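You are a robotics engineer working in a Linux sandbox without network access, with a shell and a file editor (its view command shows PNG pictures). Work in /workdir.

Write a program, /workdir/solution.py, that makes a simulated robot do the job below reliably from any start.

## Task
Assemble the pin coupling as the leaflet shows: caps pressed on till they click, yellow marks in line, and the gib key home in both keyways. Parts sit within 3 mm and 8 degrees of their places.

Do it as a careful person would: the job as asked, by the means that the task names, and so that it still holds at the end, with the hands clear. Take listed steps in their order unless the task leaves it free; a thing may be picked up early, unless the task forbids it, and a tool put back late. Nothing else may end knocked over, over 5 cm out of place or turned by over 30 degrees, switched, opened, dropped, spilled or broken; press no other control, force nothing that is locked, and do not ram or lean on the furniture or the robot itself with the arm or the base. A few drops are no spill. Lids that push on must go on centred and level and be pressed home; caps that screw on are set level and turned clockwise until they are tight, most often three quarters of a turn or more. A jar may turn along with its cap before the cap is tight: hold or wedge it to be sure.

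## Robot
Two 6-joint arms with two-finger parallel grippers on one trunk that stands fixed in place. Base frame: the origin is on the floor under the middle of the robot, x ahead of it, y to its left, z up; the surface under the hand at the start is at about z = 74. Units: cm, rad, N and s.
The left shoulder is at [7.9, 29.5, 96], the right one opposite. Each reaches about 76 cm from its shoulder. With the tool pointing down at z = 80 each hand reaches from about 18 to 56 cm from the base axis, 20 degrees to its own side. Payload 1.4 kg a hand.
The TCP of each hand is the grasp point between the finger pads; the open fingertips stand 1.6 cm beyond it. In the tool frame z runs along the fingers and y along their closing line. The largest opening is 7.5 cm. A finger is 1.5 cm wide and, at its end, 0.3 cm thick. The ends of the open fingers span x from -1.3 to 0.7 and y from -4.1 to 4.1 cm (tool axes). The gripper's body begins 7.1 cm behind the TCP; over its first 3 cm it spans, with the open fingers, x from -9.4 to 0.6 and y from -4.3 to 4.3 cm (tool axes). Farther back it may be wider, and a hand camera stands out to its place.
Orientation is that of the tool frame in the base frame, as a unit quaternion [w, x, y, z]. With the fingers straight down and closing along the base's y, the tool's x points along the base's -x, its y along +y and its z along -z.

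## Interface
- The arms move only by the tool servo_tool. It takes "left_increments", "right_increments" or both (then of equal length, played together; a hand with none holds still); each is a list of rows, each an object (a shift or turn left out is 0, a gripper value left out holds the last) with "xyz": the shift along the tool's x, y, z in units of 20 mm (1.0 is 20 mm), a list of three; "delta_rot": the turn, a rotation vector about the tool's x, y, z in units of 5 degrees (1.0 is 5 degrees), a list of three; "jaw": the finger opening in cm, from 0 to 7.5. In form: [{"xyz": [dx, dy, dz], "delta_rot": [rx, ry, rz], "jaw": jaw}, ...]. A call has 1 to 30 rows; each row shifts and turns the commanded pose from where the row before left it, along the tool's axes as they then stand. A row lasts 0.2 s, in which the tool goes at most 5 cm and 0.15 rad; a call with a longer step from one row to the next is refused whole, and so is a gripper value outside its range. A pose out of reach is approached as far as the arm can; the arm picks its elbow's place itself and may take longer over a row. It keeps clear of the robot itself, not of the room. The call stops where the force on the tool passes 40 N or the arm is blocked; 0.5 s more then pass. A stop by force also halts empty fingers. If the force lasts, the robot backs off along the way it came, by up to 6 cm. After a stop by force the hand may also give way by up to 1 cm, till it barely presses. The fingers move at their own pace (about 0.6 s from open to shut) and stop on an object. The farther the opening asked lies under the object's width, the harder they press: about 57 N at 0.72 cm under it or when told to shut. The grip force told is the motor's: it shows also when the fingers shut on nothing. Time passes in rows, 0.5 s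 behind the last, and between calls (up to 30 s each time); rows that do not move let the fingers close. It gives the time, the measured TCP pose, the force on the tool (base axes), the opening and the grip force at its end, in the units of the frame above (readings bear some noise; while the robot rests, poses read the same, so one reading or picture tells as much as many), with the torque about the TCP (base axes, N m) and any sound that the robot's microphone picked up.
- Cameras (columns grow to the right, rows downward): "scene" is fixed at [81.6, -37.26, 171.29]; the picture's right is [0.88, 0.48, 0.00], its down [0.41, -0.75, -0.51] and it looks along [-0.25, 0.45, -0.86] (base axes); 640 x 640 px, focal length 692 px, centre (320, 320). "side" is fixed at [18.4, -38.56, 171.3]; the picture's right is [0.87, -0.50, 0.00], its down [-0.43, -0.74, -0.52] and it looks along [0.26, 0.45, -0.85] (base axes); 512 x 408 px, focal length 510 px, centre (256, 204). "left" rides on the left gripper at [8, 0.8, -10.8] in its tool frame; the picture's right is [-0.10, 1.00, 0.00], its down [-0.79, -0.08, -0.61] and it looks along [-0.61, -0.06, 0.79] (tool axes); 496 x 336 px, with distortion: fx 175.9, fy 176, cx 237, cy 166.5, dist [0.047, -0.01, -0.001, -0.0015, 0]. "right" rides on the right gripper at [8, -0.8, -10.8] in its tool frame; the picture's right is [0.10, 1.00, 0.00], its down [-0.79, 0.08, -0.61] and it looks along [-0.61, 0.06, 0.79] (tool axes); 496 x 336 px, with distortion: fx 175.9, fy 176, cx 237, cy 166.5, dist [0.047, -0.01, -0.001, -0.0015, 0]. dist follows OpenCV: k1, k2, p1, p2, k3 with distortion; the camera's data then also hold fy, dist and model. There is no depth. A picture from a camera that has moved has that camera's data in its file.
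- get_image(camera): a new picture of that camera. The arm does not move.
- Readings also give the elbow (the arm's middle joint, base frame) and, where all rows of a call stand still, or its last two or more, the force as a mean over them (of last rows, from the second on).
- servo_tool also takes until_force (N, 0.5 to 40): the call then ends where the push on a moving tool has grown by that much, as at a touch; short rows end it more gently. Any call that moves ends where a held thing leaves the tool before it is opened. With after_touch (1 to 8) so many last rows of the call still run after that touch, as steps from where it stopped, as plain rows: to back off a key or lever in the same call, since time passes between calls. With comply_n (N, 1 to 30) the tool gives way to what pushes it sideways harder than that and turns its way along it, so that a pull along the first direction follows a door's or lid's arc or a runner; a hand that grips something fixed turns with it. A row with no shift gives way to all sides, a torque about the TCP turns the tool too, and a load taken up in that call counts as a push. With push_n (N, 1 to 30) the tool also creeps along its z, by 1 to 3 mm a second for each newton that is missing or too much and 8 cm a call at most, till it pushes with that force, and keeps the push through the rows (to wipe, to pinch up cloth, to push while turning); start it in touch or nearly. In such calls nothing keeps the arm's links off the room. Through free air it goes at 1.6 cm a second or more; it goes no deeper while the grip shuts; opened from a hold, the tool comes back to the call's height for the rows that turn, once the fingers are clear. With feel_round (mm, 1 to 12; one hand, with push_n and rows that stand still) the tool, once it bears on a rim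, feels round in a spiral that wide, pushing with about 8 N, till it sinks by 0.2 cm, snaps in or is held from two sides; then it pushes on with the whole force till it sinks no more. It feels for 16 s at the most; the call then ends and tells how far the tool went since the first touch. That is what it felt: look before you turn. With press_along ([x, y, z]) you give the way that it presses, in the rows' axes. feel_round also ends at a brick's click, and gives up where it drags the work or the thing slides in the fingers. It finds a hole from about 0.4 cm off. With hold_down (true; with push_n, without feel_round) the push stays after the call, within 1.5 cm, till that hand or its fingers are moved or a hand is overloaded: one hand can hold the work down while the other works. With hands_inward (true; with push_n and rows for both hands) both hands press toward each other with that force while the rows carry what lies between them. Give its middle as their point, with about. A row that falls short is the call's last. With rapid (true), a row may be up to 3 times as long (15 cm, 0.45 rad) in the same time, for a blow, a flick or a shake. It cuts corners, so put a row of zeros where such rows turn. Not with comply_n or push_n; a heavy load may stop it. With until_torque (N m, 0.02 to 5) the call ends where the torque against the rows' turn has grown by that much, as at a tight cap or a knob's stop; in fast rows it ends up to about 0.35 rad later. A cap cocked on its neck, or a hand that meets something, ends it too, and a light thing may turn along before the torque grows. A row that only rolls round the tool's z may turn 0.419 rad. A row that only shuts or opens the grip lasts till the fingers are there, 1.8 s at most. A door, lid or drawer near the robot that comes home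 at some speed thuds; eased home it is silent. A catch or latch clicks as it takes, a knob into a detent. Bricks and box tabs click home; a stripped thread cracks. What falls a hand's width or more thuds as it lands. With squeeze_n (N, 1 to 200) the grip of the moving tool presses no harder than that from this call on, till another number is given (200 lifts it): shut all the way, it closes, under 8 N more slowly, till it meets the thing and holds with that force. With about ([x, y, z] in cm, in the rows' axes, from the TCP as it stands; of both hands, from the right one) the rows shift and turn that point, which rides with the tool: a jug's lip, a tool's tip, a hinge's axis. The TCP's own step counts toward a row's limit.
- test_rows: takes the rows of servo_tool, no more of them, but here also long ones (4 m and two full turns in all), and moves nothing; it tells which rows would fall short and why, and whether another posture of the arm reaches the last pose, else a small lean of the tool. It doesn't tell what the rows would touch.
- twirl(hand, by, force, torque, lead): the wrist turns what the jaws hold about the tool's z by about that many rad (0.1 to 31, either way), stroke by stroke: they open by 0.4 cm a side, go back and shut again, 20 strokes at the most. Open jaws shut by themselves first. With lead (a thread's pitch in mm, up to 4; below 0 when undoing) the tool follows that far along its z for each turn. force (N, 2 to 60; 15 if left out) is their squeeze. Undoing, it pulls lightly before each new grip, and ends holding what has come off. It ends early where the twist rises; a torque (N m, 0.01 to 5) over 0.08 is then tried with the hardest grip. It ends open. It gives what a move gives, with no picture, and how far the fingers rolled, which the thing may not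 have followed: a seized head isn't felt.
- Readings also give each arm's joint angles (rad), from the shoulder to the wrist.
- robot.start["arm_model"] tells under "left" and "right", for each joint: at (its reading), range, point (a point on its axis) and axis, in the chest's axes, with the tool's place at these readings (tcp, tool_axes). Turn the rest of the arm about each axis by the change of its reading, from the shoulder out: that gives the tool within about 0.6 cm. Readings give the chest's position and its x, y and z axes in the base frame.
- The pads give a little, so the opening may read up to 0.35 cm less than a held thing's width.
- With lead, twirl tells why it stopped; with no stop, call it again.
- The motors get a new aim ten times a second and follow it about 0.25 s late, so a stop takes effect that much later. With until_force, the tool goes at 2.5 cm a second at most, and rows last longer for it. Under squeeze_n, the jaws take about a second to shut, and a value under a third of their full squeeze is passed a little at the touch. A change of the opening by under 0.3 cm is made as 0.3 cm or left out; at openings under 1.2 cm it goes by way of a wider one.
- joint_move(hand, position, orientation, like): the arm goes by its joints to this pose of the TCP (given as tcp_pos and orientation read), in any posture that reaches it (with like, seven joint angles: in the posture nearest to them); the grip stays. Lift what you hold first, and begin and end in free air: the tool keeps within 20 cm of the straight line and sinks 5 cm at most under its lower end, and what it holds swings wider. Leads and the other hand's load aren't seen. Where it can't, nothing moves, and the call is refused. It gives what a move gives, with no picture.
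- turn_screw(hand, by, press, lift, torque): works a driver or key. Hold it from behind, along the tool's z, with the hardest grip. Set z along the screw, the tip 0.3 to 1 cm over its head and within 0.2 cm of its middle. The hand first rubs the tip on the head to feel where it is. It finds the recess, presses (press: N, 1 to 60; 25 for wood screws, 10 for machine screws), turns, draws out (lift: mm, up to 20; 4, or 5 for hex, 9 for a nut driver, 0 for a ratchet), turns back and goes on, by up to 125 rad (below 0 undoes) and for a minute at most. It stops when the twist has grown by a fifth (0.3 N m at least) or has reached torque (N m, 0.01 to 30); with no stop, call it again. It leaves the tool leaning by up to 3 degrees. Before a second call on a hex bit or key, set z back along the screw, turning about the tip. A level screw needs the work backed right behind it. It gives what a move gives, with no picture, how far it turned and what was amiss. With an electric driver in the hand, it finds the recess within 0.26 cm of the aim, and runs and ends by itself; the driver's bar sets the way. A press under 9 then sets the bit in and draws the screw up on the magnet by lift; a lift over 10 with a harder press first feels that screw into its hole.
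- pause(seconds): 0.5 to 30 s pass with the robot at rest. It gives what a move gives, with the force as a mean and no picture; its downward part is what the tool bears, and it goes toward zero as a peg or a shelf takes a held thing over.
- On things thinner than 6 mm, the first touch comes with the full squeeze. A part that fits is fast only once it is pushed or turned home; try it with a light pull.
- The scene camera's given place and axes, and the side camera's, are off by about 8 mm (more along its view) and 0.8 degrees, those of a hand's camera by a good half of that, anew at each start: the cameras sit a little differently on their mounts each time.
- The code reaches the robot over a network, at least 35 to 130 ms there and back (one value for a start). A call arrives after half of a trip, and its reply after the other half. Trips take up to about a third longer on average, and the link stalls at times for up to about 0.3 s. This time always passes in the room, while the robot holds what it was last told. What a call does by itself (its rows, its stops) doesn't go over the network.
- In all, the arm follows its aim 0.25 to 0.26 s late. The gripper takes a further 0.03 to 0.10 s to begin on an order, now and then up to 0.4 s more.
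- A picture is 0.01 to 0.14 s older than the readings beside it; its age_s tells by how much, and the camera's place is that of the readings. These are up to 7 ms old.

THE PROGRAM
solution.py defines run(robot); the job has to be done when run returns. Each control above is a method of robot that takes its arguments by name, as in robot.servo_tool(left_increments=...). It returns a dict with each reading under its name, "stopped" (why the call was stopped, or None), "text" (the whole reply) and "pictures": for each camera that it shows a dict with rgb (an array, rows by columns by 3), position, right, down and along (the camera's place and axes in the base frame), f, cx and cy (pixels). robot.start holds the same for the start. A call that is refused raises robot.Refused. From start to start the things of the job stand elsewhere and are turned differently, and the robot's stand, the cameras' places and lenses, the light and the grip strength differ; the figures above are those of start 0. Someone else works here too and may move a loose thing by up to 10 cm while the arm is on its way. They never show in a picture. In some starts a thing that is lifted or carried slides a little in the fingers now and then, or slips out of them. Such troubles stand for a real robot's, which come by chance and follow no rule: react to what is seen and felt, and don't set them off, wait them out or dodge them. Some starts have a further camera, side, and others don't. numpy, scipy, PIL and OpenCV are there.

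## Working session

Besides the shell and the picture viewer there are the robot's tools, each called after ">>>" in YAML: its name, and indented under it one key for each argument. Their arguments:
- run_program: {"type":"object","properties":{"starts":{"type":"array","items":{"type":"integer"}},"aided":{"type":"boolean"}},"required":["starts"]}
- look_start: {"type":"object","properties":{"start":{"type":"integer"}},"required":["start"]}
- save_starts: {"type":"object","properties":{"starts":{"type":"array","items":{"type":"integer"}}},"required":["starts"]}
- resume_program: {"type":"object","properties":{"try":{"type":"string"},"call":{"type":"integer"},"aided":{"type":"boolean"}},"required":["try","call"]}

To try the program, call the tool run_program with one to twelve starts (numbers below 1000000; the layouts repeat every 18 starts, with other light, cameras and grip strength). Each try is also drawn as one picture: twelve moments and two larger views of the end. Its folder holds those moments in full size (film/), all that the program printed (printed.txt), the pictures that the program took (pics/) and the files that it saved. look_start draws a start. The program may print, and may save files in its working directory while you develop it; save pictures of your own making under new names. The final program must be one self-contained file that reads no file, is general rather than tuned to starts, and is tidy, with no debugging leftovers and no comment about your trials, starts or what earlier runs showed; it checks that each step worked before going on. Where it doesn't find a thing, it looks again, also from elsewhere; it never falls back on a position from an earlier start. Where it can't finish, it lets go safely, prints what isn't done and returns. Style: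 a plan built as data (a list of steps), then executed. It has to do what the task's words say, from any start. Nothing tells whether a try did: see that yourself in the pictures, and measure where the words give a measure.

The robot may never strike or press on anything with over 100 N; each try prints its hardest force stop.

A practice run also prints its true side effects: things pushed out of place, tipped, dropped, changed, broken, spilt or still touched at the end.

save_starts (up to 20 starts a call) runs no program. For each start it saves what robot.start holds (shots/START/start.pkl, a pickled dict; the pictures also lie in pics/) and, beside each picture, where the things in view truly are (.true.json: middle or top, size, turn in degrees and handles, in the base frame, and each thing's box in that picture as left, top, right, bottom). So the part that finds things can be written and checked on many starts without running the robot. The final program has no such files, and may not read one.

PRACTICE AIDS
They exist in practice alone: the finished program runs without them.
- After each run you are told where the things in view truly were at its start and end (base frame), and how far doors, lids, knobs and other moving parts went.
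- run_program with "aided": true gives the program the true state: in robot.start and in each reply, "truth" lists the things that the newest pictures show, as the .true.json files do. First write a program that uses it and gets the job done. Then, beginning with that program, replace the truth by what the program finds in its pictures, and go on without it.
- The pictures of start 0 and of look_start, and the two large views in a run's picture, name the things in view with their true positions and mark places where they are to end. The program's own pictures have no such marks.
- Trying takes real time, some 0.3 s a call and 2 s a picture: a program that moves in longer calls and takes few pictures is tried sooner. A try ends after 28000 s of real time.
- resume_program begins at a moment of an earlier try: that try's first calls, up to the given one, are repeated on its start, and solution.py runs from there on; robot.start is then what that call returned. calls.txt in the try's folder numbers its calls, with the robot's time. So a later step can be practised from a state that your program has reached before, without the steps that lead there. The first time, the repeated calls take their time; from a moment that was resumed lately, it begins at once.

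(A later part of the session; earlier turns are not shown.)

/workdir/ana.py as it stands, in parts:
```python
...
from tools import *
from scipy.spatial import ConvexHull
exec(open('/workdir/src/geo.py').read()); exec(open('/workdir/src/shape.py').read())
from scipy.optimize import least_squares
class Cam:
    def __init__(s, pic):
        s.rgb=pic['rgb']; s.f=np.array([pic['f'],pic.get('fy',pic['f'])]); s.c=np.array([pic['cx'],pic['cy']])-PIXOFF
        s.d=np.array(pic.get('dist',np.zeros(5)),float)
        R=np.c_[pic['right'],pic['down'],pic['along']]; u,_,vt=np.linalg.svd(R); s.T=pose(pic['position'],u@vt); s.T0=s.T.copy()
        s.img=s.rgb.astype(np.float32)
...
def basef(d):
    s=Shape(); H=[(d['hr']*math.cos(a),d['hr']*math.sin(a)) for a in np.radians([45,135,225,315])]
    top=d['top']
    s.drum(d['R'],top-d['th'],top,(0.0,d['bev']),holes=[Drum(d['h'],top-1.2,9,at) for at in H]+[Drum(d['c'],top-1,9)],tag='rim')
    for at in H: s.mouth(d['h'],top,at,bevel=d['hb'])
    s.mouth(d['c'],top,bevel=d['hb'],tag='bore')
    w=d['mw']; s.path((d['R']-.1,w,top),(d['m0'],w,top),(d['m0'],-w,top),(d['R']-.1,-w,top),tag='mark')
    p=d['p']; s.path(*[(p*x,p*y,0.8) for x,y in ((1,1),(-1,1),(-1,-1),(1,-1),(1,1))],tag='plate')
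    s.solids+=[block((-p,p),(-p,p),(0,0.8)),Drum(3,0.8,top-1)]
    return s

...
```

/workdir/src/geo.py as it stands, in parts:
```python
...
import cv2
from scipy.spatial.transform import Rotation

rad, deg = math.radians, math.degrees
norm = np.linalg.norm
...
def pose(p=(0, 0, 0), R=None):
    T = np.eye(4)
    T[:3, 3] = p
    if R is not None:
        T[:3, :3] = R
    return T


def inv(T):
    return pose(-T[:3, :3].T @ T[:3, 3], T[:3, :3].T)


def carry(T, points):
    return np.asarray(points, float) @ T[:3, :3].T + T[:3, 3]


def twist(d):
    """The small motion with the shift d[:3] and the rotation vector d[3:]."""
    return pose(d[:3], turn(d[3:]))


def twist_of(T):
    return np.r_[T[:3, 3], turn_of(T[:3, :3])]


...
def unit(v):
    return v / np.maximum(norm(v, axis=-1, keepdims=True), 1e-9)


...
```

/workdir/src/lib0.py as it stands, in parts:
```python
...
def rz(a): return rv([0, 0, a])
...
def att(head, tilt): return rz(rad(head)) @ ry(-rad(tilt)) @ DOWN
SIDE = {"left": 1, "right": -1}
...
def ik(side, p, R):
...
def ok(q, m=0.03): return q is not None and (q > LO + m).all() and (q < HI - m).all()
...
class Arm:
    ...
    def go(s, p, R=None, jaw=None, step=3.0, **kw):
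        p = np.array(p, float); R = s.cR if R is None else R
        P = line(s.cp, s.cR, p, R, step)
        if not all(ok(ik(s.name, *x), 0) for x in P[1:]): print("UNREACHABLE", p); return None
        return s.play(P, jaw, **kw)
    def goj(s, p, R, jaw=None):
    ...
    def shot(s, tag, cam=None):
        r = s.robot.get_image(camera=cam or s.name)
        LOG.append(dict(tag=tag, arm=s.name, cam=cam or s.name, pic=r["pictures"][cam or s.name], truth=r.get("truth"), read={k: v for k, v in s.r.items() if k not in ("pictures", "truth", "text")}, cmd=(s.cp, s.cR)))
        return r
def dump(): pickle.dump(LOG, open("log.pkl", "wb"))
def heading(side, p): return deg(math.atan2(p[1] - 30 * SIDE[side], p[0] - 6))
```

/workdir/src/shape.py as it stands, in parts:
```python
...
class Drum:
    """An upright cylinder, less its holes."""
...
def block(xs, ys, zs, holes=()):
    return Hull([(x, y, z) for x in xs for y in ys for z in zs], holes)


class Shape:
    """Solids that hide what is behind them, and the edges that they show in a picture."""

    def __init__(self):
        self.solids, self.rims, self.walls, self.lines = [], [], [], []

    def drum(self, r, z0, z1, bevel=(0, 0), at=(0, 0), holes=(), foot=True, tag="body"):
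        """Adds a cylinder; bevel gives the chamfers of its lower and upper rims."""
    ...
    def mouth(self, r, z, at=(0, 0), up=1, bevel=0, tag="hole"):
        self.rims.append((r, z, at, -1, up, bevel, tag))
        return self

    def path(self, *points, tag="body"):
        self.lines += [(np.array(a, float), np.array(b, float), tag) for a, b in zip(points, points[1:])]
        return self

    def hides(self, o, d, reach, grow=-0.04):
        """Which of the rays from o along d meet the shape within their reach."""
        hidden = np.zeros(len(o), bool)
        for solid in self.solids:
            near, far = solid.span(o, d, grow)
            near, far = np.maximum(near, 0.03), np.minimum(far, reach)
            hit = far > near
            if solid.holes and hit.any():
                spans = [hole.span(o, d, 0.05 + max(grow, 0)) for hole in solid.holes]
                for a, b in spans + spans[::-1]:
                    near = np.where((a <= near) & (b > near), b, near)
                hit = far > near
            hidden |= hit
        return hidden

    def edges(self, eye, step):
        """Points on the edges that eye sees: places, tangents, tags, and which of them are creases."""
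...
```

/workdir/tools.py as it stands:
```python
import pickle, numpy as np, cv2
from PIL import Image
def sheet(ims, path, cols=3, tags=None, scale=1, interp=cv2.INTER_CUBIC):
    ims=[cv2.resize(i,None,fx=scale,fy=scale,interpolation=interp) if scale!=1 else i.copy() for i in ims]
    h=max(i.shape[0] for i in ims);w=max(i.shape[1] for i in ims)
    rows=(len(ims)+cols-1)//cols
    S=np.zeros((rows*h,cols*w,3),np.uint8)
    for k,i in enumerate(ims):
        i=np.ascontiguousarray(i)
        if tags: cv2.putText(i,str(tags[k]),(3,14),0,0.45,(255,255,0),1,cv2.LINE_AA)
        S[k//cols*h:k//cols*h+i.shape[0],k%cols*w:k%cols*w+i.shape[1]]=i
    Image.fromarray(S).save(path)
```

View /workdir/v/a.png

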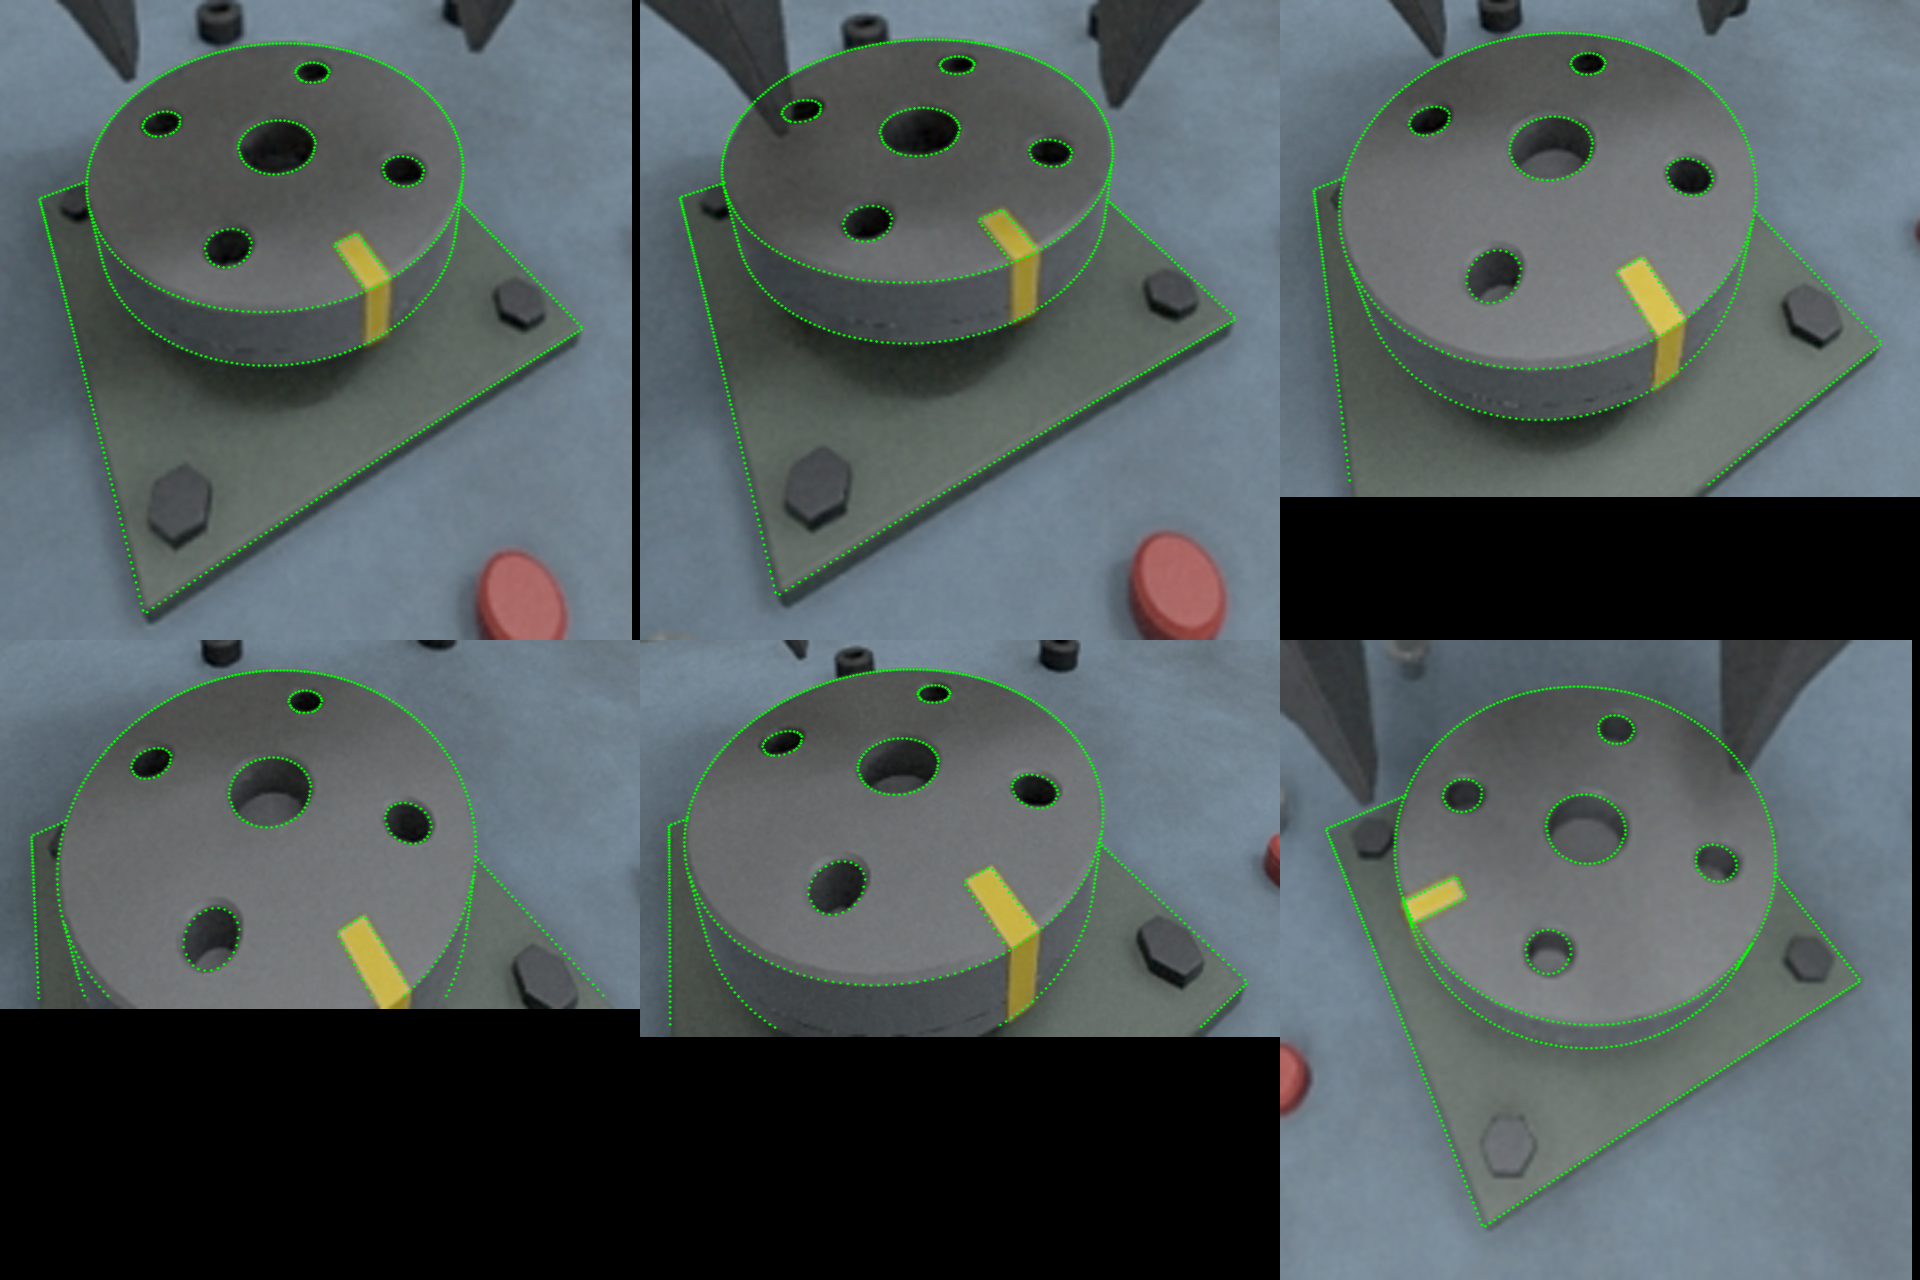

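```bash
cd /workdir; cat > src/view.py <<'E'


# ---------------------------------------------------------------- pictures

class View:
    """One picture, the pose of its camera, and the things known to block its sight."""

    def __init__(self, picture):
        self.img = picture["rgb"].astype(np.float32)
        self.size = np.array(self.img.shape[1::-1])
        self.f = np.array([picture["f"], picture.get("fy", picture["f"])])
        self.c = np.array([picture["cx"], picture["cy"]]) - 0.5
        self.dist = np.array(picture.get("dist", np.zeros(5)), float)
        u, _, vt = np.linalg.svd(np.c_[picture["right"], picture["down"], picture["along"]])
        self.told = pose(picture["position"], u @ vt)
        self.T = self.told
        self.masked = np.zeros(self.img.shape[:2], bool)
        self.fields = {}

    @property
    def eye(self):
        return self.T[:3, 3]

    def pixels(self, points):
        """Where points of the base frame show; those behind or far beside the camera go outside the picture."""
        q = (points - self.eye) @ self.T[:3, :3]
        depth = np.maximum(q[..., 2], 1e-3)
        x, y = np.clip(q[..., 0] / depth, -2, 2), np.clip(q[..., 1] / depth, -2, 2)
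        r2 = np.minimum(x * x + y * y, 4)
        k1, k2, p1, p2, k3 = self.dist
        g = 1 + r2 * (k1 + r2 * (k2 + r2 * k3))
        return np.stack([x * g + 2 * p1 * x * y + p2 * (r2 + 2 * x * x),
                         y * g + 2 * p2 * x * y + p1 * (r2 + 2 * y * y)], -1) * self.f + self.c

    def rays(self, uv):
        K = np.array([[self.f[0], 0, self.c[0]], [0, self.f[1], self.c[1]], [0, 0, 1]])
        flat = cv2.undistortPoints(np.array(uv, float).reshape(-1, 1, 2), K, self.dist).reshape(-1, 2)
        return unit(np.c_[flat, np.ones(len(flat))] @ self.T[:3, :3].T)

    def on_plane(self, uv, z):
        d = self.rays(uv)
        return self.eye + d * ((z - self.eye[2]) / np.minimum(d[:, 2], -1e-3))[:, None]

    def scale(self, point):
        """Pixels to a centimetre at that point."""
        return self.f[0] / max((point - self.eye) @ self.T[:3, 2], 1.0)

    def shows(self, uv, margin=2):
        inside = ((uv >= margin) & (uv <= self.size - 1 - margin)).all(-1)
        at = np.clip(np.round(uv).astype(int), 0, self.size - 1)
        return inside & ~self.masked[at[..., 1], at[..., 0]]

    def read(self, image, uv, how=cv2.INTER_LINEAR):
        flat = uv.reshape(-1, 2).astype(np.float32)
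        grid = np.resize(flat, (len(flat) // 1024 + 1, 1024, 2))
        out = cv2.remap(image, grid, None, how, borderMode=cv2.BORDER_REPLICATE)
        return out.reshape(-1, *image.shape[2:])[:len(flat)].reshape(*uv.shape[:-1], *image.shape[2:])

    def field(self, blur):
        """Edge strength (0 to 1) times the cosine and sine of twice the edge normal's angle."""
        if blur not in self.fields:
            if blur:
                self.fields[blur] = cv2.GaussianBlur(self.field(0), (0, 0), blur) * math.sqrt(1 + 0.5 * blur ** 2)
            else:
                soft = np.log(cv2.GaussianBlur(self.img, (0, 0), 0.7) + 25)
                gx, gy = cv2.Sobel(soft, -1, 1, 0) / 8, cv2.Sobel(soft, -1, 0, 1) / 8
                a, b = (gx * gx - gy * gy).sum(2), 2 * (gx * gy).sum(2)
                power = (gx * gx + gy * gy).sum(2)
                floor = 0.025 ** 2 + 3 * np.median(power)
                self.fields[0] = np.dstack([a, b]) / (power + floor)[..., None] * ~self.masked[..., None]
        return self.fields[blur]

    def outline(self, shape, T, blockers=(), spacing=1.5, tags=None):
        """The visible edge points of a shape at T: in its frame, their pixels and normals, tags and creases."""
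        step = max(spacing / self.scale(T[:3, 3]), 0.06)
        points, tangents, tag, crease = shape.edges(carry(inv(T), self.eye), step)
        world = carry(T, points)
        uv = self.pixels(world)
        keep = self.shows(uv) & (np.isin(tag, tags) if tags else True)
        for other, where in blockers:
            if keep.any() and other.may_hide(where, self.eye, T[:3, 3], shape.radius):
                back = inv(where)
                q = carry(back, world)
                d = carry(back, self.eye) - q
                keep &= ~other.hides(q, unit(d), norm(d, axis=1), other.slack)
        way = unit(self.pixels(world + 0.01 * tangents @ T[:3, :3].T) - uv)
        return points[keep], uv[keep], np.c_[-way[:, 1], way[:, 0]][keep], tag[keep], crease[keep]

    def agreement(self, uv, normals, blur=0):
        """How well the picture's edges follow these points (about 1 at best, 0 by chance), point by point."""
        doubled = np.stack([normals[..., 0] ** 2 - normals[..., 1] ** 2, 2 * normals[..., 0] * normals[..., 1]], -1)
        return (self.read(self.field(blur), uv) * doubled).sum(-1) * self.shows(uv, 0)

    def nearest_edges(self, uv, normals, reach):
        """The distance along each normal to the likeliest edge, and that edge's contrast."""
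        s = np.arange(-reach - 1, reach + 1.01, 0.25)
        across = uv[:, None] + s[None, :, None] * normals[:, None]
        beside = np.c_[normals[:, 1], -normals[:, 0]][:, None]
        profile = self.read(self.img, np.stack([across + k * beside for k in (-0.8, 0, 0.8)]), cv2.INTER_CUBIC).mean(0)
        g, s = norm(profile[:, 4:] - profile[:, :-4], axis=2), s[2:-2]
        peak = (g[:, 1:-1] >= g[:, :-2]) & (g[:, 1:-1] >= g[:, 2:])
        merit = peak * np.sqrt(g[:, 1:-1]) * np.exp(-0.5 * (s[1:-1] / reach) ** 2)
        i, k = merit.argmax(1) + 1, np.arange(len(uv))
        a, b, c = g[k, i - 1], g[k, i], g[k, i + 1]
        return s[i] + np.clip(0.125 * (a - c) / np.minimum(a - 2 * b + c, -1e-6), -0.25, 0.25), b * (merit.max(1) > 0)

    def pull(self, shape, T, blockers, reach):
        """The normal equations, in a twist of the shape's frame, that draw its edges onto the picture's."""
        points, uv, normals, _, crease = self.outline(shape, T, blockers)
        if len(points) < 5:
            return np.zeros((6, 6)), np.zeros(6)
        off, contrast = self.nearest_edges(uv, normals, reach)
        world = carry(T, points)
        shift = np.stack([((self.pixels(world + 0.01 * T[:3, k]) - uv) * normals).sum(1) / 0.01 for k in range(3)], 1)
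        J = np.c_[shift, np.cross(points, shift)]
        w = np.minimum(contrast / 15, 1) ** 2 * np.where(crease, 0.5, 1) / (1 + (off / (0.4 * reach)) ** 2) / EDGE_NOISE ** 2
        return J.T @ (J * w[:, None]), J.T @ (w * off)

    def rate(self, shape, T, blockers=(), tags=None):
        """The mean agreement along a shape's visible edges, and how many points that rests on."""
        _, uv, normals, _, crease = self.outline(shape, T, blockers, tags=tags)
        if len(uv) < 3:
            return 0.0, 0
        return float(np.average(self.agreement(uv, normals), weights=np.where(crease, 0.5, 1))), len(uv)

    def sweep(self, shape, T, shifts, blockers=(), blur=1.0, tags=None):
        """The agreement for each of many shifts of a shape."""
        points, _, normals, _, crease = self.outline(shape, T, blockers, spacing=2.5, tags=tags)
        if len(points) < 5:
            return np.zeros(len(shifts))
        uv = self.pixels(carry(T, points)[None] + shifts[:, None])
        return np.average(self.agreement(uv, normals, blur), axis=1, weights=np.where(crease, 0.5, 1))


def align(sights, shape, T, spread, start=None, reaches=(2.5, 1.8, 1.2, 1.2)):
    """Fits a shape's pose to pictures. T and spread (a covariance in its frame) are what is known before.

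    A sight is (view, the frame that T is given in, blockers). Gives the pose and the pictures' information."""
    prior, now = np.linalg.inv(spread), T if start is None else start
    for reach in reaches:
        H, g = np.zeros((6, 6)), np.zeros(6)
        for view, frame, blockers in sights:
            h, b = view.pull(shape, frame @ now, blockers, reach)
            H, g = H + h, g + b
        now = now @ twist(np.linalg.solve(H + prior, g + prior @ twist_of(inv(now) @ T)))
    return now, H


def spread_of(*sigmas):
    """A covariance from three deviations in cm and three in degrees."""
    return np.diag(np.r_[sigmas[:3], np.radians(sigmas[3:])] ** 2)


def grid(radius, step, u=X, v=Y):
    g = np.arange(-int(radius / step), int(radius / step) + 1) * step
    a, b = (m.ravel() for m in np.meshgrid(g, g))
    keep = a * a + b * b <= radius ** 2 + 1e-9
    return a[keep, None] * u + b[keep, None] * v
E
python3 - <<'E'
s=open('/workdir/src/shape.py').read()
s=s.replace('''    def __init__(self):
        self.solids, self.rims, self.walls, self.lines = [], [], [], []
''','''    def __init__(self, radius, slack=-0.04):
        self.radius, self.slack = radius, slack
        self.solids, self.rims, self.walls, self.lines = [], [], [], []
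''')
s=s.replace('''    def hides(self, o''','''    def may_hide(self, T, eye, point, radius):
        way = eye - point
        share = np.clip((T[:3, 3] - point) @ way / (way @ way), 0, 1)
        return norm(point + share * way - T[:3, 3]) < self.radius + radius

    def hides(self, o''')
open('/workdir/src/shape.py','w').write(s)
s=open('/workdir/src/geo.py').read()
s=s.replace("from scipy.spatial.transform","from scipy.spatial import ConvexHull\nfrom scipy.spatial.transform")
open('/workdir/src/geo.py','w').write(s)
s=open('/workdir/ana.py').read()
s=s.replace("s=Shape();","s=Shape(9);")
s+='''
EDGE_NOISE=0.6
exec(open('/workdir/src/view.py').read())
TOP=5.15
def lower_half():
    s=Shape(9); H=[(3.4*math.cos(a),3.4*math.sin(a)) for a in np.radians([45,135,225,315])]
    s.drum(4.9,TOP-1.8,TOP,(0.0,0.03),holes=[Drum(.5,TOP-1.2,9,at) for at in H]+[Drum(1,TOP-1,9)],tag='rim')
    for at in H: s.mouth(.5,TOP,at,bevel=.06)
    s.mouth(1.0,TOP,bevel=.06,tag='bore')
    w=.3; s.path((4.8,w,TOP),(3.52,w,TOP),(3.52,-w,TOP),(4.8,-w,TOP),tag='mark')
    p=6; s.path(*[(p*x,p*y,0.8) for x,y in ((1,1),(-1,1),(-1,-1),(1,-1),(1,1))],tag='plate')
    s.solids+=[block((-p,p),(-p,p),(0,0.8)),Drum(3,0.8,TOP-1)]
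    return s
BASE=lower_half()
def yellow(v,uv):
    c=v.read(v.img,uv); return np.log((c[...,0]+c[...,1]+20)/(2*c[...,2]+20))
def locate_base(v,guess,radius,yaw=None):
    T=pose(guess); sc=v.scale(T[:3,3]); S=grid(radius,1.5/sc)
    m=v.sweep(BASE,T,S,blur=1.5,tags=('rim','bore')); best=[]
    for k in range(4):
        i=m.argmax(); p=T[:3,3]+S[i]; m[norm(S-S[i],axis=1)<2]=-9
        A=np.radians(np.arange(0,360,3)); ring=p+np.c_[4.2*np.cos(A),4.2*np.sin(A),np.full(len(A),TOP)]
        y=yellow(v,v.pixels(ring)); a=A[np.convolve(np.r_[y[-1],y,y[0]],[1,1,1],'valid').argmax()] if yaw is None else yaw
        F,H=align([(v,np.eye(4),())],BASE,pose(p,rz(a)),spread_of(1,1,1,4,4,5),reaches=(4,3,3,2,2,1.2,1.2))
        best.append((v.rate(BASE,F)[0],F,H))
    best.sort(key=lambda b:-b[0]); return best
'''
open('/workdir/ana.py','w').write(s)
E
python3 - <<'E'
exec(open('/workdir/ana.py').read())
out={}
for s in range(18):
    d=pickle.load(open(f'/workdir/shots/{s}/start.pkl','rb')); t=time.time(); R=[]
    for cam in ('scene','side'):
        v=View(d['pictures'][cam]); b=locate_base(v,(48,0,74),25); R.append(b[0])
        F=b[0][1]; p=v.on_plane(v.pixels(carry(F,[0,0,TOP])),74+TOP)[0]
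        print(s,cam,'%.2f %.2f'%(b[0][0],b[1][0]),p,'yaw %.0f'%(deg(math.atan2(F[1,0],F[0,0]))%360),'dist L %.1f R %.1f'%(norm(p[:2]-[6,30]),norm(p[:2]-[6,-30])),round(time.time()-t,1))
        if cam=='scene' or b[0][0]>R[0][0]: out[s]=p[:2].round(1).tolist()
print(out)
E
```

```text
0 scene 0.72 0.33 [50.23  8.31 79.15] yaw 180 dist L 49.3 R 58.5 1.1
0 side 0.69 0.37 [49.29  8.27 79.15] yaw 180 dist L 48.4 R 57.8 1.4
1 scene 0.82 0.25 [51.94  2.12 79.15] yaw 179 dist L 53.7 R 56.1 1.0
1 side 0.65 0.35 [50.77  3.56 79.15] yaw 179 dist L 52.0 R 56.0 1.3
2 scene 0.76 0.34 [47.29 -7.06 79.15] yaw 182 dist L 55.5 R 47.2 0.7
2 side 0.78 0.39 [45.76 -5.82 79.15] yaw 180 dist L 53.5 R 46.5 1.0
3 scene 0.72 0.19 [ 49.6  -12.59  79.15] yaw 180 dist L 60.9 R 46.9 0.8
3 side 0.66 0.22 [ 50.6  -13.22  79.15] yaw 180 dist L 62.1 R 47.7 1.1
4 scene 0.76 0.20 [ 50.57 -13.07  79.15] yaw 180 dist L 62.0 R 47.7 0.9
4 side 0.62 0.15 [ 51.58 -11.24  79.15] yaw 180 dist L 61.5 R 49.3 1.1
5 scene 0.73 0.30 [43.03 -5.85 79.15] yaw 181 dist L 51.5 R 44.2 0.7
5 side 0.65 0.22 [40.9  -4.82 79.15] yaw 178 dist L 49.3 R 43.0 1.2
6 scene 0.82 0.39 [55.86 -1.54 79.15] yaw 180 dist L 59.0 R 57.4 1.2
6 side 0.76 0.41 [56.45  0.08 79.15] yaw 180 dist L 58.7 R 58.7 1.4
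7 scene 0.77 0.26 [ 51.09 -12.3   79.15] yaw 178 dist L 61.8 R 48.4 0.4
7 side 0.73 0.29 [ 50.04 -10.76  79.15] yaw 180 dist L 60.0 R 48.1 0.6
8 scene 0.64 0.24 [ 40.98 -19.99  79.15] yaw 179 dist L 61.0 R 36.4 1.1
8 side 0.65 0.19 [ 41.45 -15.83  79.15] yaw 180 dist L 57.9 R 38.2 1.3
9 scene 0.81 0.27 [51.17  1.93 79.15] yaw 180 dist L 53.2 R 55.3 2.3
9 side 0.76 0.41 [50.04  4.14 79.15] yaw 180 dist L 51.1 R 55.7 2.6
10 scene 0.80 0.33 [51.82 -2.93 79.15] yaw 181 dist L 56.4 R 53.2 0.7
10 side 0.59 0.23 [50.5  -2.98 79.15] yaw 181 dist L 55.4 R 52.1 1.0
11 scene 0.75 0.43 [47.72 -5.67 79.15] yaw 180 dist L 54.9 R 48.3 0.7
11 side 0.67 0.31 [46.31 -3.8  79.15] yaw 180 dist L 52.6 R 48.1 0.9
12 scene 0.74 0.33 [49.37  6.65 79.15] yaw 180 dist L 49.3 R 56.8 0.9
12 side 0.65 0.20 [50.55  3.27 79.15] yaw 179 dist L 52.0 R 55.6 1.2
13 scene 0.77 0.28 [50.95 -0.25 79.15] yaw 180 dist L 54.2 R 53.9 0.7
13 side 0.67 0.18 [51.75 -0.35 79.15] yaw 179 dist L 54.9 R 54.5 1.0
14 scene 0.72 0.28 [51.65 -6.62 79.15] yaw 180 dist L 58.5 R 51.3 0.5
14 side 0.68 0.19 [49.66 -5.97 79.15] yaw 180 dist L 56.6 R 49.8 0.7
15 scene 0.82 0.25 [53.29 -1.16 79.15] yaw 179 dist L 56.6 R 55.4 1.3
15 side 0.74 0.27 [50.56  0.09 79.15] yaw 180 dist L 53.7 R 53.8 1.4
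16 scene 0.73 0.31 [44.95  5.07 79.15] yaw 180 dist L 46.3 R 52.4 0.6
16 side 0.61 0.33 [46.39  4.56 79.15] yaw 178 dist L 47.7 R 53.2 0.9
17 scene 0.79 0.44 [49.7  -7.04 79.15] yaw 180 dist L 57.3 R 49.4 0.8
17 side 0.72 0.31 [51.27 -7.37 79.15] yaw 180 dist L 58.7 R 50.6 1.1
{0: [50.2, 8.3], 1: [51.9, 2.1], 2: [45.8, -5.8], 3: [49.6, -12.6], 4: [50.6, -13.1], 5: [43.0, -5.9], 6: [55.9, -1.5], 7: [51.1, -12.3], 8: [41.5, -15.8], 9: [51.2, 1.9], 10: [51.8, -2.9], 11: [47.7, -5.7], 12: [49.4, 6.7], 13: [50.9, -0.2], 14: [51.7, -6.6], 15: [53.3, -1.2], 16: [45.0, 5.1], 17: [49.7, -7.0]}
```

```bash
cd /workdir; cat > src/e3.py <<'E'
BASES={(32.35):(50,8.3),24.59:(56,-0.7),33.48:(51.3,-0.3),35.47:(45.6,4.8)}
def run(robot):
    t0=time.time()
    B=np.array(BASES[robot.start["left_tcp_pos"][0]])
    rng=np.random.default_rng(1)
    arms={n:Arm(robot,n) for n in SIDE}
    for n,A in arms.items(): A.goj([28,45*SIDE[n],97],att(0,0))
    for n,A in arms.items():
        k=0
        while k<20:
            tilt=rng.uniform(-5,40); dh=rng.uniform(-100,100) if k%2 else rng.uniform(-20,20)
            R=att(heading(n,B)+dh,tilt)
            rr=14 if k%3==0 else 3
            p=np.r_[B+rng.uniform(-rr,rr,2)-[rr*.5,0],rng.uniform(84,90)]
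            if not ok(ik(n,p,R),0.05) or not ok(ik(n,p+[0,0,2],R)): continue
            cam=p+R@[8,0,-10.8]; v=R.T@(np.r_[B,78]-cam); al=v@[-.61,0,.79]; dn=v@[-.79,0,-.61]
            if not(-0.65<dn/al<0.15 and abs(v[1]/al)<0.9): continue
            if A.cp[2]<88: A.go(A.cp+[0,0,2])
            A.goj(p+[0,0,2],R); A.go(p); A.shot("cal"); k+=1
        A.go(A.cp+[0,0,2])
        R=att(heading(n,B),30); p=np.r_[B,84.0]
        A.goj(p+[0,0,3],R); A.go(p); A.shot("fric")
        d=R@[-1,0,0]; d[2]=0; d/=np.linalg.norm(d); lat=np.cross([0,0,1],d)
        for nm,ax in (("rad",d),("lat",lat),("z",np.array([0,0,1.]))):
            print(nm)
            for s in (1,1,1,1,-1,-1,-1,-1,-1,-1,1,1):
                A.go(A.cp+ax*0.1*s)
                if n=="left" and s!=0: A.shot("fric")
        A.go(A.cp+[0,0,4])
        A.goj([35,35*SIDE[n],86],att(0,-5))
        for j in (7.5,5,3,1.5,0):
            A.go(A.cp,jaw=j); A.shot("jaw")
        A.go(A.cp,jaw=7.5)
        A.goj([28,45*SIDE[n],97],att(0,0))
    dump(); print("real",time.time()-t0)
E
cat src/lib0.py src/e3.py > solution.py
```

```text
(no output)
```

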